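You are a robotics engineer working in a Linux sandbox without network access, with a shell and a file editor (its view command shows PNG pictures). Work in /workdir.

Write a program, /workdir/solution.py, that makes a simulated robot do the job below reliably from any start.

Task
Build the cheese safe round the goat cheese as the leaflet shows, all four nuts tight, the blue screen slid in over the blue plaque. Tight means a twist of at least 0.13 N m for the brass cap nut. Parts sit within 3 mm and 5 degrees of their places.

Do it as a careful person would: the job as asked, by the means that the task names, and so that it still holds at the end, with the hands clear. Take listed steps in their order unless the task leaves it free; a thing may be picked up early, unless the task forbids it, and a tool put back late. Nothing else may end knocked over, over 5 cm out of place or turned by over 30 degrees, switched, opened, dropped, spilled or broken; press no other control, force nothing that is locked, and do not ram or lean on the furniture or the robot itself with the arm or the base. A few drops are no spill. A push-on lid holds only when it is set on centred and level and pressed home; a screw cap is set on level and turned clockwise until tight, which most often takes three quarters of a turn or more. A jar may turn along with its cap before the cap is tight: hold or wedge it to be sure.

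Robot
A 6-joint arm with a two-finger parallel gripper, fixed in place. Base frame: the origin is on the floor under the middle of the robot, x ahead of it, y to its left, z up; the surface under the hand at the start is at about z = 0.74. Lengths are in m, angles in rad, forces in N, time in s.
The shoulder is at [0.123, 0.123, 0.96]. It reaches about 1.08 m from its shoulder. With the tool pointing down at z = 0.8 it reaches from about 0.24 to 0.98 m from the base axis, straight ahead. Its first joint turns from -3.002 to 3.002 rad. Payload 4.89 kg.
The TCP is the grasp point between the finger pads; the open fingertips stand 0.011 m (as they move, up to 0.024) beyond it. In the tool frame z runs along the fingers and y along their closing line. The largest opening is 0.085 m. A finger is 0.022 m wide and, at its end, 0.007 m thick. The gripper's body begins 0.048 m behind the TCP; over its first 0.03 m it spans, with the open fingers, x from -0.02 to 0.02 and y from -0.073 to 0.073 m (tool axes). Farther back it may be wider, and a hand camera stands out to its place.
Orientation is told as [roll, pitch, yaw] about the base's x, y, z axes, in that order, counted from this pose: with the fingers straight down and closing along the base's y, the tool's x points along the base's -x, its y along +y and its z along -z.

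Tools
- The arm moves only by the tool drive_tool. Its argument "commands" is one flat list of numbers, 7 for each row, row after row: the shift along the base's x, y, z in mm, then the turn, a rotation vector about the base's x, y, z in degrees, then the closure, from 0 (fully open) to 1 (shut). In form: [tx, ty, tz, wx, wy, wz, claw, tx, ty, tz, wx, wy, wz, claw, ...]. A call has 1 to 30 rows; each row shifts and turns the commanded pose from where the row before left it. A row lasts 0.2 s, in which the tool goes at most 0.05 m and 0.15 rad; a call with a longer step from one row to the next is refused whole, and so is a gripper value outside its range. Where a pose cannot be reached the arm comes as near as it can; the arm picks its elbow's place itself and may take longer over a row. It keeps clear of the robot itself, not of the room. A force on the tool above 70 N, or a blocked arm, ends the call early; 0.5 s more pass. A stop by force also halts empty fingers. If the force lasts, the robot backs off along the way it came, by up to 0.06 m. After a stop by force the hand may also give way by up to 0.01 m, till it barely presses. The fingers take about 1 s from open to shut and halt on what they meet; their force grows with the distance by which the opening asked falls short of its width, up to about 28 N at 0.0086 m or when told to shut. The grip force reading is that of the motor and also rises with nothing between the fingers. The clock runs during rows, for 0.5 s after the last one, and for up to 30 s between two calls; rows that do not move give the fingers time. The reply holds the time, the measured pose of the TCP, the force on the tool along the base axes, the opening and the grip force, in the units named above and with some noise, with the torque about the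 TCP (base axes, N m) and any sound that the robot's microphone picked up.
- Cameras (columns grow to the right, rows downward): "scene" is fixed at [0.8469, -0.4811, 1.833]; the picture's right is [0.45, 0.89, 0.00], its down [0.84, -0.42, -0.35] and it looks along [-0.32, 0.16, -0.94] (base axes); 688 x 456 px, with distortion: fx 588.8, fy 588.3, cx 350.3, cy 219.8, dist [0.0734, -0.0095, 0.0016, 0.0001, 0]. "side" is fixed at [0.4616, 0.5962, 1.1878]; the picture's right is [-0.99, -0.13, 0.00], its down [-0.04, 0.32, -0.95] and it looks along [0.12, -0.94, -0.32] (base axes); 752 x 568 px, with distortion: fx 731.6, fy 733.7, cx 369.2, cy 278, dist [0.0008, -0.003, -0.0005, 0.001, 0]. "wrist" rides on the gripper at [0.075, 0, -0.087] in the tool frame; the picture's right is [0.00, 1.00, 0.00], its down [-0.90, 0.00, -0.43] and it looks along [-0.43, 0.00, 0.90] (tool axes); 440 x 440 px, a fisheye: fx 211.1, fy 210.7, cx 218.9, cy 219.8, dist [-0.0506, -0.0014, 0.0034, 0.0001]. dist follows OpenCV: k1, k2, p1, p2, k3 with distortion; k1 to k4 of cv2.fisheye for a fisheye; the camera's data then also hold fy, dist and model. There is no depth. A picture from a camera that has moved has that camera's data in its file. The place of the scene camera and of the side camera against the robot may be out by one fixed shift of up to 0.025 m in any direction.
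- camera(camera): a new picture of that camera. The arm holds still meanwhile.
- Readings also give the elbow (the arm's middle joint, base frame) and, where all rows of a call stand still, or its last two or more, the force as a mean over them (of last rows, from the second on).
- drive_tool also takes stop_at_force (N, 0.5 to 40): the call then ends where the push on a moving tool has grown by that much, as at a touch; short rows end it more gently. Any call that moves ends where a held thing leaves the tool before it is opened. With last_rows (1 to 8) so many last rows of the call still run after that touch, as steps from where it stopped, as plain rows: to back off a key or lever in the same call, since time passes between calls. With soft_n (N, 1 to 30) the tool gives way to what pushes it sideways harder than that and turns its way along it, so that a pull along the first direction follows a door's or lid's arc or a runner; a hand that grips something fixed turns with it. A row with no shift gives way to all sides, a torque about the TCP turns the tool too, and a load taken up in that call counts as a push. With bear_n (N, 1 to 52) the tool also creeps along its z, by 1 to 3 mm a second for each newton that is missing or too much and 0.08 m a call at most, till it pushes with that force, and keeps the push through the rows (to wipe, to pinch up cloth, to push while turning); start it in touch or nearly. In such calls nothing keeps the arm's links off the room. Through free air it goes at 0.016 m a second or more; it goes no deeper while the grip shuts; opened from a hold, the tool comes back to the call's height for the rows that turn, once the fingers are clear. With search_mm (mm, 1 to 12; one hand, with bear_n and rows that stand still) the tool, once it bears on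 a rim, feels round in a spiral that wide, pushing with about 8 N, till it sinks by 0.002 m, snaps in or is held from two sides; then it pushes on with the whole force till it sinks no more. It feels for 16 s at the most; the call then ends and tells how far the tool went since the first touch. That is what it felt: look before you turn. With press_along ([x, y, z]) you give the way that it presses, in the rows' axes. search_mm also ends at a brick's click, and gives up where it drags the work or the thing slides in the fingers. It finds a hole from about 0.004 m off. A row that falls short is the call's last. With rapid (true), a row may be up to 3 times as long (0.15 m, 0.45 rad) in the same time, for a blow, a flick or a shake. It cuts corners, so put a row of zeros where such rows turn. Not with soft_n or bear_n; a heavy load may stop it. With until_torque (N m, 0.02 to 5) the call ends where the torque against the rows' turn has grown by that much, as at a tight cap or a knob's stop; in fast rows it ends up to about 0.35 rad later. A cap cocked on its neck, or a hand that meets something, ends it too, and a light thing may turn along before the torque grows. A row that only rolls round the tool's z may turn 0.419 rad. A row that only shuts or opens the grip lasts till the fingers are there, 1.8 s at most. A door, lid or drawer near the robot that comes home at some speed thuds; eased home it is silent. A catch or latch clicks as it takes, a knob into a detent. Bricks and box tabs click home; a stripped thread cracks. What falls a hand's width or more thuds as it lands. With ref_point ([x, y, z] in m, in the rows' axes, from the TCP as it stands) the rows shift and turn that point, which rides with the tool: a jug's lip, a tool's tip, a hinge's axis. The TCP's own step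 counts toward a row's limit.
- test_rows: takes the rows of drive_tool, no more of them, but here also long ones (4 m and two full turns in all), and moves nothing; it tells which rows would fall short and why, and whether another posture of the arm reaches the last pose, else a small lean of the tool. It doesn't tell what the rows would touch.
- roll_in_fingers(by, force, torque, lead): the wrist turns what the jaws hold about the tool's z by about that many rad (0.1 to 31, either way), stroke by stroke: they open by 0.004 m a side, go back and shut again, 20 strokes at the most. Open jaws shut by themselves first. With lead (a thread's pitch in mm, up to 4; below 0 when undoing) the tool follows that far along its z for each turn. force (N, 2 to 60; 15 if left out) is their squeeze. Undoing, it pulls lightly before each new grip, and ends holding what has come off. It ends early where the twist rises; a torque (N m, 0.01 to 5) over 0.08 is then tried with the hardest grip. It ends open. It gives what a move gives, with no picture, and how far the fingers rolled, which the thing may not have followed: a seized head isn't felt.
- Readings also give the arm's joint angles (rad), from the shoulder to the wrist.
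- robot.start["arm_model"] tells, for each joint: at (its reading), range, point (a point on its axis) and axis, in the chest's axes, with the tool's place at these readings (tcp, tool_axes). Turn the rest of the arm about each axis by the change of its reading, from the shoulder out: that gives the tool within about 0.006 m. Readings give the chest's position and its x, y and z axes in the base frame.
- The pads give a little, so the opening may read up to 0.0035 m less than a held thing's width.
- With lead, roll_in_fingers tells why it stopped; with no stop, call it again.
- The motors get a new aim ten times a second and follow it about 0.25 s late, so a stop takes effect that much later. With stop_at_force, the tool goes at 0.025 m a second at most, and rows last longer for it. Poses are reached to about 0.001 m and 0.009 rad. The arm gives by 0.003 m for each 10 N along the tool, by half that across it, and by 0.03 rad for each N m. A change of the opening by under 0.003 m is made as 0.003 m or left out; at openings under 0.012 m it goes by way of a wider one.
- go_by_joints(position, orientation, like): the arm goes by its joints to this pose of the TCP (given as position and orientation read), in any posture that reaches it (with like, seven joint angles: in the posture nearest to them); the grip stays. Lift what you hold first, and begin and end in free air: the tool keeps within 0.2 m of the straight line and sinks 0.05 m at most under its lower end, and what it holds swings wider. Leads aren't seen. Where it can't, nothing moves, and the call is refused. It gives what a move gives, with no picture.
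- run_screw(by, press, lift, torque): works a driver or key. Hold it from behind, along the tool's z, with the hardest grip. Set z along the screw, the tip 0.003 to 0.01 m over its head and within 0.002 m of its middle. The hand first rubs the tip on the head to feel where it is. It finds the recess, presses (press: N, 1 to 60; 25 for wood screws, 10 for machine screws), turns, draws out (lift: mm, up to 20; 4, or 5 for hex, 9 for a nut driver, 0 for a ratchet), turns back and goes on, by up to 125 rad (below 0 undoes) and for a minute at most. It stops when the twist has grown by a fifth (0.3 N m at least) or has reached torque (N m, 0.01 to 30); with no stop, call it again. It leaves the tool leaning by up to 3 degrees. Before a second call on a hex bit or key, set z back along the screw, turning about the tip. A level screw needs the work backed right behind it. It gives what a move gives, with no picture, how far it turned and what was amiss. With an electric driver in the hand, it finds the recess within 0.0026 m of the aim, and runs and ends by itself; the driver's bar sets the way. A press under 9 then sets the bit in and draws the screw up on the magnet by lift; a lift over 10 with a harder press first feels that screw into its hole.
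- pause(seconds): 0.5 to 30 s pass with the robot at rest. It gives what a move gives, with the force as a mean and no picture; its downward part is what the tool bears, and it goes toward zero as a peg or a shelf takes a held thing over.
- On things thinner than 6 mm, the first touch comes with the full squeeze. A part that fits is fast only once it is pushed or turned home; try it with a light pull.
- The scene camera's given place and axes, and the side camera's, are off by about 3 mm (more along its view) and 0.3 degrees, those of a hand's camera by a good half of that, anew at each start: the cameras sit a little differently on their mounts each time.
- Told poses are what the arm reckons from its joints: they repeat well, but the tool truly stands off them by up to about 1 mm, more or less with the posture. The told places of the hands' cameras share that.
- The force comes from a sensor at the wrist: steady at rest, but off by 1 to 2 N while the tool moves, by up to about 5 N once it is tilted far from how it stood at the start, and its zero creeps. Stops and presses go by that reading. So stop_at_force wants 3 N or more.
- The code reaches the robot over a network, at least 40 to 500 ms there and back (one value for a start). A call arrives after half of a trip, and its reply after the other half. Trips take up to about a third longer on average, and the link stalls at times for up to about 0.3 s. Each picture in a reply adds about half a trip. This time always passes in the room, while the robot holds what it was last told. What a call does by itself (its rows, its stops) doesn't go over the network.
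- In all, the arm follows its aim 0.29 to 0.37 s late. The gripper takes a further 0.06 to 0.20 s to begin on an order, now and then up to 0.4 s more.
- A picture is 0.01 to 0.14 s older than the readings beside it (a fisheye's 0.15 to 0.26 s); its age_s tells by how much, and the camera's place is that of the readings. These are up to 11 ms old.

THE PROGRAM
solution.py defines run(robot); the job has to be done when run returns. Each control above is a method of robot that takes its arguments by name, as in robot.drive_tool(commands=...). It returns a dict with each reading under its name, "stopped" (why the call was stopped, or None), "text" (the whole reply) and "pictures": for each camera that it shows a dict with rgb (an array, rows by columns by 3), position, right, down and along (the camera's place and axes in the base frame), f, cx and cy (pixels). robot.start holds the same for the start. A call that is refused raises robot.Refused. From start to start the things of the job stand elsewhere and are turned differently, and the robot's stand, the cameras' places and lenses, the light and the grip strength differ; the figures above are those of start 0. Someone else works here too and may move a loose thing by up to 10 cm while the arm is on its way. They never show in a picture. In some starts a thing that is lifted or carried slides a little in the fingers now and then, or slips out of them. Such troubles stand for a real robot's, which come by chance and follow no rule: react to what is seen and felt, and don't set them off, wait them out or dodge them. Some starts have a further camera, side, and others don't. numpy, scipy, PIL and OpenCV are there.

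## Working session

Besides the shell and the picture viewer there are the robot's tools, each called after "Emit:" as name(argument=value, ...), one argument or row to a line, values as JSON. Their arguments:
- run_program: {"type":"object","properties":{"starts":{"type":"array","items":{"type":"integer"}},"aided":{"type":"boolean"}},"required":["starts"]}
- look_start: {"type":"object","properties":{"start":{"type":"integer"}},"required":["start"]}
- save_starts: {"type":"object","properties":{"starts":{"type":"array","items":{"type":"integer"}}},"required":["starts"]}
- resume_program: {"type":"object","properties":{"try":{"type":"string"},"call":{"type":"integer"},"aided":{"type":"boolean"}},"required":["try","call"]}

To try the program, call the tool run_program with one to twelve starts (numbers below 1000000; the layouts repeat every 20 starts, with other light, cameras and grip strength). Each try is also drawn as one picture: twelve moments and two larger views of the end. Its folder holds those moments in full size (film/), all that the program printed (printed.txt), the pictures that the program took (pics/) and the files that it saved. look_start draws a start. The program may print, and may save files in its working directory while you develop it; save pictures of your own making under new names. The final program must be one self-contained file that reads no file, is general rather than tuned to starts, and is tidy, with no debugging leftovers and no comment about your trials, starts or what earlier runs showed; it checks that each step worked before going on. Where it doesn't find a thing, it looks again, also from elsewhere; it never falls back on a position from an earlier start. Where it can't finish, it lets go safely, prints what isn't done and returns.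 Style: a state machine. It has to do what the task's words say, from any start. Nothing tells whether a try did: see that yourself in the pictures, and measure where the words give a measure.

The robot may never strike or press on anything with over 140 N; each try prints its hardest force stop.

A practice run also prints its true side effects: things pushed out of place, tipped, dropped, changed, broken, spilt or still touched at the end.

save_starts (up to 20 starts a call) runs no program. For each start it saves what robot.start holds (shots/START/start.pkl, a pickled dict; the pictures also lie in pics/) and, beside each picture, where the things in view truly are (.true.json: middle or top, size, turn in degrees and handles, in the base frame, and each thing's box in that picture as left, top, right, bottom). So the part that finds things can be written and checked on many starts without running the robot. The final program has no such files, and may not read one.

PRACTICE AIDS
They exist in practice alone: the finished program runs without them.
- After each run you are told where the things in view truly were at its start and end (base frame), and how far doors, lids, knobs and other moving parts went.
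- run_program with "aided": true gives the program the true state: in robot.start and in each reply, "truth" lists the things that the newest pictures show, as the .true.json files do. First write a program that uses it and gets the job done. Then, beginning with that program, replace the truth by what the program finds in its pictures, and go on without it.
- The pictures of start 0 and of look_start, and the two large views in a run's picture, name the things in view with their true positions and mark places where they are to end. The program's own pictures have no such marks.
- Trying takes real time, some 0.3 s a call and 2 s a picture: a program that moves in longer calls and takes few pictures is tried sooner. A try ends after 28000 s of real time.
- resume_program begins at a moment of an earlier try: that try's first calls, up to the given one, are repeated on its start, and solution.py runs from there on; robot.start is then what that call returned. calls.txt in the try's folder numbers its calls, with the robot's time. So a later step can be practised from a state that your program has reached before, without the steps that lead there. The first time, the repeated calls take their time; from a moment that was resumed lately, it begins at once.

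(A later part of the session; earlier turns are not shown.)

Emit:
run_program(
  starts=[15],
  aided=true,
)

```text
start 15: the program ran to its end; ended at 10 s after 31 calls; force stops 0; side effects: none; picture: runs/039_start15/film.png
truly, at the start (base frame, m): cheese safe base middle [0.36, -0.332, 0.817], turned 147.0 degrees; grooved post middle [0.487, -0.203, 0.802], turned -83.0 degrees; grooved post middle [0.619, -0.383, 0.802], turned -81.0 degrees; grooved post middle [0.433, -0.166, 0.802], turned -37.0 degrees; grooved post middle [0.723, -0.239, 0.802], turned 124.0 degrees; fly screen middle [0.54, -0.112, 0.805], turned -34.0 degrees; fly screen middle [0.561, -0.08, 0.805], turned -34.0 degrees; fly screen middle [0.582, -0.048, 0.805], turned -34.0 degrees; blue sliding screen middle [0.603, -0.017, 0.824], turned -34.0 degrees; slotted roof board middle [0.166, -0.519, 0.758], turned -115.0 degrees; dry goat cheese middle [0.123, -0.803, 0.756], turned -1.0 degrees; brass cap nut middle [0.048, -0.68, 0.751], turned 16.0 degrees; brass cap nut middle [0.495, -0.447, 0.751], turned -31.0 degrees; brass cap nut middle [-0.002, -0.654, 0.751], turned 123.0 degrees; brass cap nut middle [0.234, -0.797, 0.751], turned 115.0 degrees; screen holder middle [0.572, -0.064, 0.756], turned -124.0 degrees
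truly, at the end (base frame, m): cheese safe base middle [0.36, -0.332, 0.817], turned 147.0 degrees; grooved post middle [0.487, -0.203, 0.802], turned -83.0 degrees; grooved post middle [0.619, -0.383, 0.802], turned -81.0 degrees; grooved post middle [0.433, -0.166, 0.802], turned -37.0 degrees; grooved post middle [0.723, -0.239, 0.802], turned 124.0 degrees; fly screen middle [0.54, -0.112, 0.805], turned -34.0 degrees; fly screen middle [0.561, -0.08, 0.805], turned -34.0 degrees; fly screen middle [0.582, -0.048, 0.805], turned -34.0 degrees; blue sliding screen middle [0.603, -0.017, 0.824], turned -34.0 degrees; slotted roof board middle [0.166, -0.519, 0.758], turned -115.0 degrees; dry goat cheese middle [0.123, -0.803, 0.756], turned -1.0 degrees; brass cap nut middle [0.048, -0.68, 0.751], turned 16.0 degrees; brass cap nut middle [0.495, -0.447, 0.751], turned -31.0 degrees; brass cap nut middle [-0.002, -0.654, 0.751], turned 123.0 degrees; brass cap nut middle [0.234, -0.797, 0.751], turned 115.0 degrees; screen holder middle [0.572, -0.064, 0.756], turned -124.0 degrees

1.12 0.5 [137, -96]
1.12 0.65 [137, -96]
1.12 0.8 [117, -117]
{'stopped': None, 'text': 'every row is in reach', 'every row is in reach': '', 'truth': [{'name': 'cheese safe base', 'centre': [0.36, -0.332, 0.817], 'size': [0.208, 0.208, 0.154], 'yaw': 147.0, 'tilt': 0, 'foot_top_z': [0.74, 0.894]}, {'name': 'grooved post', 'centre': [0.487, -0.203, 0.802], 'size': [0.03, 0.03, 0.124], 'yaw': -83.0, 'tilt': 0, 'foot_top_z': [0.74, 0.864]}, {'name': 'grooved post', 'centre': [0.619, -0.383, 0.802], 'size': [0.03, 0.03, 0.124], 'yaw': -81.0, 'tilt': 0, 'foot_top_z': [0.74, 0.864]}, {'name': 'grooved post', 'centre': [0.433, -0.166, 0.802], 'size': [0.03, 0.03, 0.124], 'yaw': -37.0, 'tilt':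 0, 'foot_top_z': [0.74, 0.864]}, {'name': 'grooved post', 'centre': [0.723, -0.239, 0.802], 'size': [0.03, 0.03, 0.124], 'yaw': 124.0, 'tilt': 0, 'foot_top_z': [0.74, 0.864]}, {'name': 'fly screen', 'centre': [0.54, -0.112, 0.805], 'size': [0.137, 0.006, 0.119], 'yaw': -34.0, 'tilt': 0, 'foot_top_z': [0.745, 0.864]}, {'name': 'fly screen', 'centre': [0.561, -0.08, 0.805], 'size': [0.137, 0.006, 0.119], 'yaw': -34.0, 'tilt': 0, 'foot_top_z': [0.745, 0.864]}, {'name': 'fly screen', 'centre': [0.582, -0.048, 0.805], 'size': [0.137, 0.006, 0.119], 'yaw': -34.0, 'tilt': 0, 'foot_top_z': [0.745, 0.864]}, {'name': 'blue sliding screen', 'centre': [0.603, -0.017, 0.824], 'size': [0.137, 0.006, 0.158], 'yaw': -34.0, 'tilt': 0, 'foot_top_z': [0.745, 0.903]}, {'name': 'slotted roof board', 'centre': [0.166, -0.519, 0.758], 'size': [0.204, 0.204, 0.037], 'yaw': -115.0, 'tilt': 0, 'foot_top_z': [0.74, 0.777]}, {'name': 'dry goat cheese', 'centre': [0.123, -0.803, 0.756], 'size': [0.054, 0.054, 0.033], 'yaw': -1.0, 'tilt': 0, 'foot_top_z': [0.74, 0.773]}, {'name': 'brass cap nut', 'centre': [0.048, -0.68, 0.751], 'size': [0.019, 0.018, 0.021], 'yaw': 16.0, 'tilt': 0, 'foot_top_z': [0.74, 0.761]}, {'name': 'brass cap nut', 'centre': [0.495, -0.447, 0.751], 'size': [0.019, 0.018, 0.021], 'yaw': -31.0, 'tilt': 0, 'foot_top_z': [0.74, 0.761]}, {'name': 'brass cap nut', 'centre': [-0.002, -0.654, 0.751], 'size': [0.019, 0.018, 0.021], 'yaw': 123.0, 'tilt': 0, 'foot_top_z': [0.74, 0.761]}, {'name': 'brass cap nut', 'centre': [0.234, -0.797, 0.751], 'size': [0.019, 0.018, 0.021], 'yaw': 115.0, 'tilt': 0, 'foot_top_z': [0.74, 0.761]}, {'name': 'screen holder', 'centre': [0.572, -0.064, 0.756], 'size': [0.15, 0.16, 0.032], 'yaw': -124.0, 'tilt': 0, 'foot_top_z': [0.74, 0.772]}], 'pictures': {}}
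```

```bash
cd /workdir && wc -l src/*.py && cat src/70_job.py | sed -n 1,420p
```

```text
   207 src/10_geometry.py
    77 src/20_parts.py
   386 src/30_vision.py
   317 src/40_detect.py
   260 src/50_arm.py
   224 src/60_kinds.py
   711 src/70_job.py
  2182 total


# ---------------------------------------------------------------- the job

State = enum.Enum('State', 'FIND_BASE CALIBRATE SURVEY FIND_PLAQUE CHOOSE LOCATE APPROACH REACH_IN DRAG GRASP LIFT ALIGN '
                           'INSERT SLIDE_IN RELEASE FASTEN VERIFY PARK SQUARE_UP RECOVER FINISH GIVE_UP END')

HEADROOM = 0.195  # over the table; clears everything but the leaflet
TWISTS = (0.2, 0.2, 0.2, 0.175, 0.175, 0.155)  # N m asked of a nut in turn; a weak grip slips before the first
ENGAGED = 15      # rad that a nut turns at least on a well-started thread
SPREAD, JAWS = 76, 30  # mm that the fingers are open to drag a fallen screen, and to reach round it
FOOTING = 0.018   # how far inside the table's edge the middle of a jutting screen stays
PATIENCE = 70     # setbacks allowed between one part and the next; one that calls for a search counts as five


class Job:
    """The state machine. Each state is a method that returns the next state."""

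    def __init__(self, robot):
        self.arm = Arm(robot)
        self.camera = HandCamera(self.arm)
        self.floor = TABLE
        self.base = self.rack = self.leaflet = self.table = None
        self.is_oriented = False
        self.loose = {part: [] for part in ORDER}   # poses of the parts that are still to be fetched
        self.fitted = {part: {} for part in ORDER}  # poses on the base, by slot
        self.part = self.where = None               # the kind in work, and where that part last stood
        self.hold = self.slot = self.seat = None    # the plan for it
        self.held = self.gripped = None             # its pose in the tool's frame, now and when it was gripped
        self.nudge = (0, 0)                         # how many mm beside its seat it is aimed
        self.turned = 0.0                           # how far the nut in work has been screwed on
        self.setbacks = 0

    def run(self):
        state = State.FIND_BASE
        while state is not State.END:
            state = self.step(state)

    def step(self, state):
        try:
            return getattr(self, state.name.lower())()
        except (Setback, self.arm.robot.Refused) as reason:
            return State.END if state is State.GIVE_UP else self.retry(State.RECOVER, reason)

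    def retry(self, state, reason):
        """Counts a setback and goes on with this state, unless there have been too many."""
        print(f'{self.part.name if self.part else "base"}: {reason}')
        self.setbacks += 5 if state in (State.FIND_BASE, State.SURVEY) else 1
        return state if self.setbacks <= PATIENCE else State.GIVE_UP

    # ------------------------------------------------ what is known

    def fittings(self):
        """The parts put on the base, as (shape, pose) pairs."""
        return [(part.shape, self.base @ seat) for part in ORDER for seat in self.fitted[part].values()]

    def kit(self):
        """The safe, the rack and the loose parts, without the one in work."""
        rack = [] if self.rack is None else [(RACK, self.rack)]
        return [(BASE_WITH_RODS, self.base)] + self.fittings() + rack + [(part.shape, where) for part in ORDER for where in self.loose[part]]

    def obstacles(self):
        return self.kit() + ([] if self.leaflet is None else [(LEAFLET, self.leaflet)])

    def open_seats(self, part):
        return [slot for slot in range(len(part.seats)) if slot not in self.fitted[part]]

    def on_safe(self, where):
        return np.abs((inverse(self.base) @ where)[:2, 3]).max() < 0.11

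    def in_rack(self, where):
        return self.rack is not None and apart(where, self.rack) < 0.075 and is_upright(where) and where[2, 3] < self.floor + 0.02

    def inland(self, points):
        """How far these points lie inside the table's edge."""
        return (TABLE_TOP.points.max(axis=0) - np.abs(carry(inverse(self.table), points)))[..., :2].min(axis=-1)

    def leave(self, where):
        """Notes that the part in work is loose again, and is the next to be fetched."""
        self.loose[self.part].insert(0, where)
        self.where = self.held = None

    def done(self, seat):
        """Notes that the part in work is in its place."""
        self.fitted[self.part][self.slot] = seat
        self.where, self.setbacks = None, 0
        return State.CHOOSE

    def spot(self, part, views, centre, half, wanted):
        """Further parts of a kind in these views. If too few stand on the table, it also looks for fallen ones."""
        tall = [thing for thing in self.kit() if thing[0] not in (NUT, CHEESE, ROOF) or self.on_safe(thing[1])]
        views = [view.behind(tall) for view in views]
        found = [where for where in part.find(views, centre, half, self.floor)
                 if not self.on_safe(where) and all(apart(where, known) > 0.015 for known in self.loose[part])]
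        if part is self.part and (len(found) < wanted or part in RACKED):
            views = [view.behind((part.shape, where) for where in found) for view in views]
            found += part.find_fallen(views, centre, half, self.floor)
            if part.perch:
                found += filter(self.on_safe, part.find(views, self.base[:3, 3], 0.11, self.floor + part.perch * MM))
        return found

    def track_rack(self, views):
        """Finds the rack, or finds it again near where it was, and moves the screens in it along."""
        centre, half = (self.base[:3, 3], 0.6) if self.rack is None else (self.rack[:3, 3], 0.13)
        filled = [self.rack is None or any(apart(where, rack_slot(self.rack, slot)) < 0.019 for where in filter(self.in_rack, self.loose[part]))
                  for slot, part in enumerate(RACKED)]
        rack = find_rack(views, centre, half, self.floor, filled)
        if rack is None:
            return
        for part in set(RACKED):
            is_short = len(self.loose[part]) < len(self.open_seats(part))
            slots = [(filled[slot], rack_slot(rack, slot)) for slot in range(4) if RACKED[slot] is part]
            self.loose[part] = ([where for where in self.loose[part] if not self.in_rack(where)]
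                                + [where for is_filled, where in slots if is_filled or is_short and part.stands_at(views, where)])
        self.rack = rack

    def track_safe(self, view):
        """Refines the base's pose from a view of it or of its roof. Tells whether it was seen."""
        shape, seat = (ROOF_TOP, self.fitted[ROOFS][0]) if self.fitted[ROOFS] else (BASE_TOP, np.eye(4))
        view = view.behind(thing for thing in self.fittings() if thing[0] is not ROOF)
        where, share = fit(view, shape, self.base @ seat, (3 * MM, 3 * MM, 2 * MM, 1e-6, 1e-6, 0.03), (4, 3, 2))
        if share > 0.6:
            self.base = level(*(where @ inverse(seat))[:2, 3], self.floor, yaw_of(where @ inverse(seat)))
        return share > 0.6

    def refind_safe(self):
        """Looks for the safe from above, where it was and round about."""
        view = self.look_down(self.base[:3, 3], 0.32, bearing(self.base[:3, 3]) + np.sin(2.4 * self.setbacks))
        if self.track_safe(view):
            return
        seat = self.fitted[ROOFS].get(0)
        found = (find_base([view], self.base[:3, 3], 0.15, self.floor) if seat is None
                 else find_roof([view], self.base[:3, 3], 0.15, self.floor + seat[2, 3]))
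        for where in found:
            self.base = level(*where[:2, 3], self.floor, yaw_of(self.base) + wrap(yaw_of(where) - yaw_of(self.base), QUARTER))

    # ------------------------------------------------ planning

    def effort(self, tool, opening, things):
        """How awkward it is to bring the hand straight down to a pose; infinite if that cannot be done."""
        outline = np.vstack([gripper_shape(opening * MM).points, WRIST.points])
        if not attainable(tool) or carry(tool, outline)[:, 2].min() < self.floor + 1.5 * MM:
            return np.inf
        room = 0.015
        for rise in (0, 0.03, 0.07, 0.13):
            room = min(room, room_for(shifted(tool, UP * rise), opening * MM, things, room))
            if room < 2.5 * MM:
                return np.inf
        return (0.015 - room) / (3 * MM) + abs(twist_of(tool)) / 3

    def best_seat(self, hold):
        """The effort, the slot and the seat with which the part is most easily put in, in this hold."""
        part, things, best = self.part, self.obstacles(), (np.inf, None, None)
        for slot, turn in itertools.product(self.open_seats(part), part.symmetry):
            seat = part.seats[slot] @ level(0, 0, 0, turn)
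            cost = self.effort(self.base @ seat @ hold, part.width + 10, things)
            if cost < best[0]:
                best = (cost, slot, seat)
        return best

    def plan(self, ways):
        """Settles on the cheapest of these ways to take the part, and on its seat. Tells whether there is one.

        Where no hold serves for putting it in as well, there is no seat, and the part is to be parked and gripped anew.
        """
        part, things = self.part, self.obstacles()
        best = (np.inf,)
        for cost, hold, alike in ways:
            if cost >= best[0]:
                break
            detour = 20 * is_upright(alike[0])
            pick, where = min(((self.effort(where @ hold, part.wide, things), where) for where in alike), key=lambda pair: pair[0])
            if cost + pick + detour < best[0]:
                best = (cost + pick + detour, where, hold, None, None)
            if cost + pick >= best[0] or not is_upright(where) or not is_centred(hold):
                continue
            put, slot, seat = self.best_seat(hold)
            if cost + pick + put < best[0]:
                best = (cost + pick + put, where, hold, slot, seat)
        if best[0] < np.inf:
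            self.where, self.hold, self.slot, self.seat = best[1:]
        return best[0] < np.inf

    def parking_place(self, posture, holds):
        """A pose of the part on the table, in this posture, with room for it and for the hand in these holds."""
        places = plan_grid(self.base[:3, 3], 0.6, 0.02, self.floor + 0.01).reshape(-1, 3)
        reach = np.linalg.norm(places[:, :2], axis=1)
        places, shape, things = places[(reach > 0.42) & (reach < 0.8)], self.part.shape, self.obstacles()
        room = np.minimum(distances(places, things), self.inland(places) - 0.05)
        merit = np.minimum(room, shape.radius + 0.07) - 0.1 * np.linalg.norm(places - self.arm.aim[:3, 3], axis=1)

        def cost(where):
            space = min(gap((shape, where), things, 0.06), self.inland(carry(where, shape.points)).min() - 0.03)
            if space < 0.012:
                return np.inf
            return max(self.effort(where @ hold, self.part.wide, things) for hold in holds) - space / (10 * MM)

        for place in places[np.argsort(-merit)[self.setbacks % 4:160:4]]:
            options = [level(*place[:2], self.floor, yaw) @ posture for yaw in turns(15)]
            costs = [cost(where) + 0.5 * np.linalg.norm(turn_of(inverse(self.arm.aim) @ where @ holds[0])) for where in options]
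            if min(costs) < 3:
                return options[np.argmin(costs)]
        raise Setback('there is no room to put it down')

    def hold_in_plane(self, where):
        """A pose alike and a hold by which a fallen screen can be taken by the faces of its top rail, or None."""
        part, things = self.part, self.obstacles() + [(TABLE_TOP, self.table), (STAND, np.eye(4))]

        def is_free(tools):
            return all(map(attainable, tools)) and all(room_for(tool, JAWS * MM, things, 3 * MM) >= 3 * MM for tool in tools)

        for (_, hold, alike), end in itertools.product(part.holds(np.eye(4)), part.either_end(where)):
            for turn in alike:
                tool = end @ turn @ hold
                is_open = tool[2, 3] > self.floor + 0.02 or self.inland(tool[:3, 3]) < 0
                if is_open and is_free([tool]) and is_free(self.arm.route(drawn_back(tool), self.cruising_height())[::-2]):
                    return end @ turn, hold
        return None

    def way_to_edge(self):
        """Level poses of a fallen screen's frame, clear of other things if it can be, to where its top juts over the table's edge."""
        part, step, yaws = self.part, 20 * MM, turns(10)
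        length, depth = TABLE_TOP.points.max(axis=0)[:2]
        xs, ys = np.arange(-length, length, step), np.arange(FOOTING - depth, depth, step)
        places = carry(self.table, np.insert(spots(xs, ys), 2, 3 * MM, axis=1))
        blocked = (distances(places, self.obstacles()) < 10 * MM).reshape(len(xs), -1).astype(float)
        footprints = [distances(plan_grid((0, 0), 6 * step, step, 0).reshape(-1, 3), [(part.shape, level(0, 0, 0, yaw) @ ON_FRAME)]) < 0 for yaw in yaws]
        costs = 1 + 12 * np.dstack([ndimage.correlate(blocked, mask.reshape(13, 13).astype(float), mode='constant') for mask in footprints])
        costs += (np.clip(0.06 - self.inland(places), 0, 1) * 200 + 1000 * (np.linalg.norm(places[:, :2], axis=1) > 0.9)).reshape(len(xs), -1, 1)
        cells = np.arange(costs.size).reshape(costs.shape)
        frames = [inverse(self.table) @ end @ inverse(ON_FRAME) for end in part.either_end(self.where)]
        starts = {cells[np.abs(xs - frame[0, 3]).argmin(), np.abs(ys - frame[1, 3]).argmin(), np.abs(wrap(yaws - yaw_of(frame))).argmin()]:
                  self.table @ level(*frame[:2, 3], 3 * MM, yaw_of(frame)) for frame in frames}
        totals, before = cheapest_ways(costs, list(starts))

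        def pose_of(cell):
            i, j, k = np.unravel_index(cell, costs.shape)
            return self.table @ level(xs[i], ys[j], 3 * MM, yaws[k])

        for goal in sorted(cells[3:-3:2, 0, np.abs(wrap(yaws)) < 35 * DEG].ravel(), key=lambda cell: totals[cell]):
            if all(self.hold_in_plane(pose_of(goal) @ level(0, 4 * MM, 0, slip * DEG) @ ON_FRAME) for slip in (0, -8, 8)):
                trail = [goal]
                while trail[0] not in starts:
                    trail.insert(0, before[trail[0]])
                return [starts[trail[0]]] + [pose_of(cell) for cell in trail[1:] or trail]
        raise Setback('there is no room for it at the edge of the table')

    # ------------------------------------------------ moving and looking

    def look(self):
        return self.camera.look()

    def room_at(self, tool, things):
        """How near the arm, the hand and its load come to these things, up to 3 cm."""
        if self.held is None:
            return room_for(tool, WIDEST, things, 0.03)
        return min(room_for(tool, self.part.width * MM, things, 0.03), gap((self.part.shape, tool @ self.held), things))

    def near_leaflet(self, tool):
        return self.leaflet is not None and self.room_at(tool, [(LEAFLET, self.leaflet)]) < 0.025

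    def cruising_height(self):
        """The tool's height at which it and its load pass over the things on the table."""
        if self.held is None:
            return self.floor + HEADROOM + 0.025
        points = carry(self.held, self.part.shape.points)
        hanging = points[:, 2] if self.part is ROOFS else np.linalg.norm(points, axis=1)
        return self.floor + HEADROOM + hanging.max()

    def travel(self, goal):
        height = self.cruising_height()
        poses = self.arm.route(goal, height)
        if any(self.near_leaflet(tool) for tool in poses if tool[2, 3] > height - MM):
            poses = self.arm.route(goal, height + 0.11)
        self.arm.follow(poses)

    def skim(self, goal):
        """Carries the part at the goal's height where that way is clear, so that it would not fall far."""
        poses, things = self.arm.route(goal, goal[2, 3]), self.obstacles()
        needed = min(0.015, self.room_at(self.arm.aim, things), self.room_at(goal, things)) - MM
        if all(attainable(tool) and self.room_at(tool, things) > needed for tool in poses):
            self.arm.follow(poses)
        else:
            self.travel(goal)

    def look_down(self, place, height, yaw=None):
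        """A picture from over a place, with the tool at least this high over the table."""
        swing = swing_at(place)
        twist = np.clip(wrap(swing - (bearing(place) if yaw is None else yaw)), -2.6, 2.6)
        tool = tool_down((place[0], place[1], self.floor + height), swing - twist)
        while self.near_leaflet(within_reach(tool)):
            tool = shifted(tool, UP * 0.03)
        self.travel(tool)
        return self.look()

    def look_at(self, place, height, yaw):
        """A picture from nearly straight over a place, with the hand beside it."""
        return self.look_down(place + 0.03 * heading(yaw), height, yaw)

    # ------------------------------------------------ the part in the hand

    def holding(self):
        askew = 8 * (self.part is NUTS and not is_upright(self.where))
        return self.arm.is_squeezing and -2.5 < self.arm.opening / MM - self.part.width < 2.5 + askew

    def check_hold(self, view):
        """Updates the part's pose in the hand. Tells whether it is still held well enough to be put in."""
        if not self.holding():
            raise Setback('it has left the fingers')
        if self.part.is_watched:
            self.held = fit_held(view, self.part.seen_held, self.held, self.part.bite * MM)
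        change = self.held @ inverse(self.gripped)
        return np.linalg.norm(change[:3, 3]) < self.part.leeway * MM and np.linalg.norm(turn_of(change)) < 5 * DEG

    def tool_at(self, height):
        """The tool's pose that has the held part this many mm over its seat."""
        return self.base @ self.seat @ level(*np.multiply((*self.nudge, height), MM)) @ inverse(self.held)

    def height(self):
        """How many mm the held part is over its seat."""
        return (inverse(self.base @ self.seat) @ self.arm.told @ self.held)[2, 3] / MM

    def aim_at(self, height):
        self.arm.settle(self.tool_at(height), self.held[:3, 3])

    def track_past_load(self, view):
        return self.track_safe(view.behind([(self.part.shape, view.tool @ self.held)]))

    def measure(self):
        """Looks at the held part and at the safe. Tells whether the hold is good and whether the safe was seen."""
        view = self.look()
        return self.check_hold(view), self.track_past_load(view) or self.part is ROOFS

    def lower(self):
        """Goes straight down until the part touches, slowly where it may. Tells whether it is on its seat."""
        for mark, step in ((self.part.entry - 17, 1), (8, 3), (-5, 1)):
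            if -5 <= mark < self.height() - 1:
                if not self.arm.creep(shifted(self.arm.aim, UP * (mark - self.height()) * MM), 3.5, step * MM):
                    break
        if not self.holding():
            raise Setback('it has left the fingers')
        return self.height() < self.part.seated

    def back_off(self, height):
        """Rises to a height over the seat, looks at the part and the safe again and aims anew."""
        self.arm.rise((height - self.height()) * MM)
        self.measure()
        self.aim_at(max(height, self.height()))

    def let_go(self, opening):
        self.arm.grip(opening * MM)
        self.held = None
        if is_tipped(self.arm.aim):
            self.arm.move(drawn_back(self.arm.aim), 0.015)
        self.arm.rise(0.04)

    def close_in(self):
        """Goes the last way to the hold, minding a touch. Returns the next state."""
        if self.arm.creep(self.where @ self.hold, 6, 5 * MM):
            return State.GRASP
        self.let_go(max(self.part.wide, self.arm.opening / MM))
        self.leave(self.where)
        return self.retry(State.LOCATE, 'the fingers met something')

    def set_down(self):
        """Brings the held part to rest on the table, still in the fingers. Returns its pose."""
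        arm, rest = self.arm, self.where
        if self.part in RACKED:
            return self.stand_on_rack()
        if self.seat is not None and apart(arm.aim @ self.held, rest) < 0.03 and not self.on_safe(rest):
            arm.move(shifted(rest @ inverse(self.held), UP * max((arm.aim @ self.held - rest)[2, 3], 0.01)), 0.005)
        else:
            if is_upright(rest) or np.allclose(self.hold, self.part.slanting_hold()):
                rest = self.parking_place(np.eye(4), [inverse(self.held)])
            else:
                rest = self.parking_place(lying(self.part.shape), [inverse(self.held), self.part.slanting_hold()])
            self.skim(shifted(rest @ inverse(self.held), UP * (0.03 + self.part.shape.radius / 2)))
            self.check_hold(self.look())
            arm.move(shifted(rest @ inverse(self.held), UP * 0.02), 0.01)
        arm.creep(shifted(rest @ inverse(self.held), UP * -6 * MM), 4, 1.5 * MM)
        return rest

    def stand_on_rack(self):
        """Stands a screen on top of the rack. Held off its middle, it comes down slantwise, which turns it square if it has sagged."""
        arm = self.arm
        rest = min((self.rack @ level(0, -38 * MM, 32 * MM, turn) for turn in (0, np.pi)),
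                   key=lambda option: abs(twist_of(option @ inverse(self.held)) - twist_of(arm.aim)) + 9 * (not attainable(option @ inverse(self.held))))
        tool, slant = rest @ inverse(self.held), UP + rest[:3, 0] * (not is_centred(inverse(self.held)))
        start = shifted(tool, slant * 0.045)
        self.skim(start)
        arm.creep(shifted(tool, slant * -8 * MM), 4, 2 * MM)
        return level(*(arm.told @ self.held)[:2, 3], rest[2, 3], yaw_of(rest))

    def seen_at(self, view):
        """The part's pose from its seat, or None if the view does not show it there."""
        part, seat = self.part, self.base @ self.seat
        spreads = (3 * MM, 3 * MM, 1e-6) if part is CHEESES else (0.7 * MM, 0.7 * MM, 4 * MM)
        fits = [fit(view.behind(self.fittings()), part.seen_held, seat @ level(0, 0, z * MM), (*spreads, 1e-6, 1e-6, 0.01), (4, 3, 2))
                for z in ((0,) if part in (CHEESES, NUTS) else (0, 8, 16, 24))]
        where, share = max(fits, key=lambda pair: pair[1] - pair[0][2, 3] * 5)
        return inverse(seat) @ where if share > 0.6 else None

    # ------------------------------------------------ states

    def find_base(self):
        for station in [self.arm.aim[:3, 3]] + [0.6 * heading(angle) for angle in (-0.6, 0.1, -1.2, 0.7)]:
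            for self.base in find_base([self.look_down(station, 0.38)], station, 0.6, self.floor):
                return State.CALIBRATE
        return State.GIVE_UP

    def calibrate(self):
        """Measures the base, the table's height and the hand camera's place on the tool."""
        centre = self.base[:3, 3]
        self.travel(tool_down(centre + UP * 0.32, bearing(centre)))
        shots = [self.camera.shoot()]
        for base in find_base([self.camera.develop(*shots[0])], centre, 0.15, self.floor):
            for twist in (135, 45, -45, -135):
                self.arm.follow(self.arm.route(tool_down(base[:3, 3] + UP * 0.19, swing_at(base[:3, 3]) - twist * DEG), 0))
                shots.append(self.camera.shoot())
            mount, base, share = calibrate([self.camera.develop(*shot) for shot in shots], base)
```

```bash
cd /workdir && sed -n 420,711p src/70_job.py
```

```text
            mount, base, share = calibrate([self.camera.develop(*shot) for shot in shots], base)
            if share > 0.8:
                self.camera.mount, self.base, self.floor, self.is_oriented = mount, base, base[2, 3], False
                return State.SURVEY
        return self.retry(State.FIND_BASE, 'its pictures do not agree')

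    def survey(self):
        """Looks over the table, from more places if something is missing or an earlier search was in vain."""
        centre, views = self.base[:3, 3], []
        radius = np.clip(np.linalg.norm(centre[:2]) + 0.1, 0.55, 0.72)
        middle = bearing(centre) + 0.12 * np.sin(2.4 * self.setbacks)
        wanted = {part: len(self.open_seats(part)) for part in ORDER if self.open_seats(part)}
        for outward, sweep in ((0, (0.55, 0, -0.55)), (-0.13, (-0.9, -0.3, 0.3, 0.9)), (0.13, (0.8, 0.3, -0.3, -0.8))):
            views += [self.look_down((radius + outward) * heading(middle + turn), 0.38) for turn in sweep]
            if self.leaflet is None:
                self.leaflet = find_leaflet(views, centre + 0.3 * heading(bearing(centre)), 0.35, self.floor)
            self.track_rack(views)
            for part in wanted:
                self.loose[part] = [where for where in self.loose[part] if part in RACKED and is_upright(where)]
                self.loose[part] += self.spot(part, views, centre, 0.65, wanted[part] - len(self.loose[part]))
            if self.setbacks < 10 and all(len(self.loose[part]) >= count for part, count in wanted.items()):
                break
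        if self.table is None:
            self.table = find_table(views, centre, self.floor)
        return State.CHOOSE if self.is_oriented else State.FIND_PLAQUE

    def find_plaque(self):
        """Turns the base's frame so that the plaque lies on its -y side."""
        sides = [self.base @ level(0, 0, 0, k * QUARTER) for k in range(4)]
        possible = []
        for side in sorted(sides, key=lambda side: side[:2, 1] @ self.base[:2, 3], reverse=True):
            view = self.look_down(carry(side, (0, -0.15, 0)), 0.225, yaw_of(side) + QUARTER)
            mark = plaque_mark(view.behind(self.obstacles()[1:]), side)
            if mark is None or mark > 0.12:
                possible.append(side)
            if mark is not None and mark > 0.3:
                possible = [side]
                break
        if len(possible) != 1:
            return self.retry(State.FIND_BASE, 'its plaque is not seen')
        self.base, self.is_oriented = possible[0], True
        return State.CHOOSE

    def choose(self):
        self.part = next((part for part in ORDER if self.open_seats(part)), None)
        if self.part is None:
            return State.FINISH
        return State.LOCATE if self.loose[self.part] else self.retry(State.SURVEY, 'none is seen')

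    def locate(self):
        """Looks at the next part from above, and round about in case it has been moved."""
        part, expected = self.part, self.loose[self.part][0]
        place = part.middle(expected)
        is_screen = part in RACKED and is_upright(expected)
        yaw = bearing(place) + (wrap(yaw_of(expected) - bearing(place), np.pi) if is_screen else 0)
        view = self.look_at(place, 0.32 if self.on_safe(expected) and part is ROOFS else 0.225, yaw)
        if is_screen and self.in_rack(expected):
            self.track_rack([view])
        found = [self.loose[part].pop(0)] if self.loose[part] else []
        if is_screen:
            found = [part.seek(view, where) for where in found]
        elif not self.on_safe(expected):
            found = sorted(self.spot(part, [view], place, 0.13, 1), key=lambda where: np.linalg.norm(part.middle(where) - place))
        self.where = part.refine(view.behind(self.fittings()), found[0]) if found else None
        self.seat = None
        if self.where is None:
            return self.retry(State.SURVEY, 'it is not where it was')
        return State.REACH_IN if part in RACKED and not is_upright(self.where) else State.APPROACH

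    def approach(self):
        """Brings the open fingers round the part, after a last look from close by."""
        part, arm = self.part, self.arm
        if not self.plan(part.holds(self.where)):
            self.loose[part].append(self.where)
            self.where = None
            return self.retry(State.SURVEY if len(self.loose[part]) == 1 else State.LOCATE, 'the hand cannot get at it')
        arm.set_opening(part.wide * MM)
        self.travel(shifted(self.where @ self.hold, UP * (part.bite + 20) * MM))
        exact = part.refine(self.look().behind(self.fittings()), self.where)
        if exact is None:
            self.leave(self.where)
            return self.retry(State.LOCATE, 'it has moved')
        change, self.where = inverse(self.where) @ exact, exact
        if np.linalg.norm(change[:3, 3]) > 5 * MM or np.linalg.norm(turn_of(change)) > (6 if is_upright(exact) else 15) * DEG:
            return self.retry(State.APPROACH, 'it is not as it seemed')
        return self.close_in()

    def reach_in(self):
        """Brings the open fingers round the top rail of a fallen screen, if that rail stands free."""
        found = self.hold_in_plane(self.where)
        if found is None:
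            return State.DRAG
        self.where, self.hold = found
        if is_centred(self.hold):
            _, self.slot, self.seat = self.best_seat(self.hold)
        self.arm.set_opening(JAWS * MM)
        self.travel(drawn_back(self.where @ self.hold))
        return self.close_in()

    def drag(self):
        """Drags a fallen screen with the fingertips, a stretch at a time: off what it leans on, close to the edge, and over it."""
        arm, things, frames = self.arm, self.obstacles(), self.way_to_edge()
        height = (self.where @ inverse(ON_FRAME))[2, 3] - frames[0][2, 3]
        frames = frames[:5] if height > 2 * MM or len(frames) <= 5 else frames[:-2][:20]

        def efforts(press):
            return list(itertools.takewhile(np.isfinite, (self.effort(frame @ press, SPREAD, things) for frame in frames)))

        presses = [tool_down((0, 0, height + 3 * MM + fingertip(SPREAD * MM)), yaw) for yaw in turns(30)]
        costs, press = max(((efforts(press), press) for press in presses), key=lambda pair: 10 * len(pair[0]) - sum(pair[0]))
        if len(costs) < 2:
            raise Setback('the hand cannot get at it')
        arm.set_opening(SPREAD * MM)
        self.travel(shifted(frames[0] @ press, UP * (0.015 + height)))
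        if not arm.creep(shifted(frames[0] @ press, UP * -(5 * MM + height)), 3.5, 1.5 * MM):
            press = inverse(frames[0]) @ arm.aim
            arm.bear_along([tool for a, b in zip(frames, frames[1:len(costs)]) for tool in way(between, a @ press, b @ press, 0.015, eased=False)])
        arm.rise(0.03)
        self.leave(frames[len(costs) - 1] @ inverse(frames[0]) @ self.where)
        return self.retry(State.LOCATE, 'it has to be dragged to the edge of the table')

    def grasp(self):
        self.arm.grip(self.part.squeeze * MM)
        if not self.holding():
            self.let_go(self.part.wide)
            self.leave(self.where)
            return self.retry(State.LOCATE, 'the fingers missed it')
        view = self.look()
        change, miss = inverse(view.tool) @ self.where @ self.hold, self.part.miss(view, self.where)
        self.held = self.gripped = pose((change[0, 3], 0, change[2, 3]), (0, turn_of(change)[1], 0)) @ inverse(self.hold) @ miss
        return State.LIFT

    def lift(self):
        """Lifts the part. A nut on the safe is tried with a light pull first, as it may be on its thread."""
        start = self.arm.aim
        if self.part is NUTS and self.on_safe(self.where) and not self.arm.creep(shifted(start, UP * 8 * MM), 4, MM):
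            self.arm.move(start)
            self.slot = min(self.open_seats(NUTS), key=lambda slot: apart(self.base @ NUTS.seats[slot], self.where))
            self.seat = NUTS.seats[self.slot]
            return State.RELEASE
        self.turned = 0.0
        self.arm.rise(0.035, 0.012)
        if not self.check_hold(self.look()):
            return self.retry(State.PARK, 'it has slid in the fingers')
        return self.retry(State.PARK, 'it has to be gripped anew') if self.seat is None else State.ALIGN

    def align(self):
        """Brings the part over its seat, close above the place where it enters."""
        self.nudge = (0, 0)
        tool = self.tool_at(0)
        if self.part is not CHEESES or apart(tool, self.arm.aim) > 0.015:
            self.travel(shifted(tool, UP * max(self.cruising_height() - tool[2, 3], (self.part.entry + 30) * MM)))
        is_held_well, is_seen = self.measure()
        if not is_seen:
            self.refind_safe()
            return self.retry(State.ALIGN, 'the safe has moved')
        if is_held_well:
            self.arm.move(self.tool_at(self.height()), 0.01)
            is_free = self.arm.creep(self.tool_at(self.part.entry + 5), 3.5, 3 * MM)
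            if not is_free and self.height() < self.part.seated:
                return State.RELEASE
            is_held_well = is_free and self.measure()[0]
        if not is_held_well:
            return self.retry(State.PARK, 'it has slid in the fingers')
        self.aim_at(self.part.entry + 5)
        return State.SLIDE_IN if self.part in RACKED or self.part is POSTS else State.INSERT

    def slide_in(self):
        """Lowers a screen into its grooves, or a post over its rod. Bearing down would shift it in the fingers, so it is tried spot by spot."""
        part = self.part
        for nudge in (*part.nudges, None):
            if self.lower():
                if self.height() > 2 and part in RACKED:
                    self.arm.creep(self.tool_at(-2), 10, MM)
                return State.RELEASE
            if part is POSTS and self.height() < part.entry - 6:
                return State.INSERT
            if nudge is not None:
                self.nudge = nudge
                self.back_off(max(self.height() + 3, part.entry + 5))
        return self.retry(State.PARK, 'it does not go in')

    def insert(self):
        """Lowers the part to its seat; where it catches, aims anew and feels for the way in."""
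        for width in (1.5, 2, 2.5, 3):
            if self.lower():
                return State.RELEASE
            self.back_off(self.height() + 3)
            if not self.lower():
                self.arm.feel_in(width)
                self.check_hold(self.look())
        return State.RELEASE if self.lower() else self.retry(State.PARK, 'it does not go in')

    def release(self):
        self.where = self.base @ self.seat
        if self.part is not NUTS:
            self.let_go(self.part.width + 12)
            return State.VERIFY
        self.arm.grip(28 * MM)
        self.held = None
        return State.FASTEN

    def fasten(self):
        """Turns the nut that sits on its stud until it is tight. One that binds at once is turned back off."""
        arm, is_tight = self.arm, False
        place = carry(self.where, NUTS.hold(0, NUTS.tips + 5.5, 0, 0)[:3, 3])
        arm.settle(tool_down(place, yaw_of(arm.aim)), np.array([0, 0, 0.015]))
        for twist in TWISTS:
            rolled, is_tight = arm.roll(by=24, force=15, torque=twist, lead=0.8)
            self.turned += rolled
            if is_tight or not rolled:
                break
        if is_tight and self.turned < ENGAGED:
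            arm.roll(by=-self.turned - 6, force=30, lead=-0.8)
        self.let_go(28)
        if not is_tight or self.turned < ENGAGED:
            return State.VERIFY
        self.track_safe(self.look_at(self.base[:3, 3], 0.26, yaw_of(arm.aim)).behind([(NUT, self.where)]))
        return self.done(self.seat)

    def verify(self):
        """Looks whether the part is in its place, from further sides if need be."""
        part, yaw = self.part, yaw_of(self.arm.aim)
        seat = self.base @ self.seat
        for place, turn in ((self.base[:3, 3], 0), (seat[:3, 3], 0), (seat[:3, 3], QUARTER), (seat[:3, 3], -QUARTER)):
            view = self.look_at(place, 0.26, yaw + turn)
            if part is not ROOFS:
                self.track_safe(view.behind([(part.shape, seat)]))
            off = self.seen_at(view)
            if off is not None:
                break
        self.where = None
        if off is None:
            return self.retry(State.SURVEY, 'it is not on its seat')
        if part is NUTS or not part.is_home(off):
            self.leave(self.base @ self.seat @ off)
            return self.retry(State.LOCATE, 'it is not home')
        return self.done(self.seat @ level(*np.clip(off[:2, 3], -0.8 * MM, 0.8 * MM), 0) if part is ROOFS else self.seat)

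    def park(self):
        """Puts the held part down on the table, to be gripped anew."""
        rest = self.set_down()
        if self.part in RACKED:
            self.arm.grip(15 * MM)
            self.where, self.held = rest, None
            return State.SQUARE_UP
        self.let_go(self.part.wide)
        self.leave(rest)
        return State.LOCATE

    def square_up(self):
        """Moves the open fingers along a standing screen to a new hold, without leaving it."""
        if not self.plan([(cost, hold, [self.where]) for cost, hold, _ in self.part.holds(self.where)]):
            raise Setback('the hand cannot get at it')
        self.arm.move(self.where @ self.hold, 0.008)
        return State.GRASP

    def recover(self):
        """Gets clear after an unforeseen stop, or after the part has left the fingers."""
        arm = self.arm
        if self.held is not None:
            if self.holding():
                return State.PARK
            under = arm.aim @ self.held
            if apart(under, self.where) > 0.03:
                self.where = level(*self.part.middle(under)[:2], self.floor, yaw_of(under))
        self.let_go(max(arm.opening / MM, self.part.width + 12 if self.part else 0))
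        if not self.is_oriented:
            return State.FIND_BASE
        self.refind_safe()
        if self.where is not None and self.seat is not None and apart(self.where, self.base @ self.seat) < 0.02:
            return State.VERIFY
        if self.where is not None:
            self.leave(self.where)
        return State.CHOOSE

    def finish(self):
        self.arm.rise(0.08)
        print('The cheese safe is built.')
        return State.END

    def give_up(self):
        print('Not done: ' + ', '.join(f'{len(self.open_seats(part))} x {part.name}' for part in ORDER if self.open_seats(part)))
        if self.held is not None and self.holding():
            self.set_down()
            self.let_go(self.part.wide)
        self.arm.rise(0.05)
        return State.END


def run(robot):
    Job(robot).run()
```

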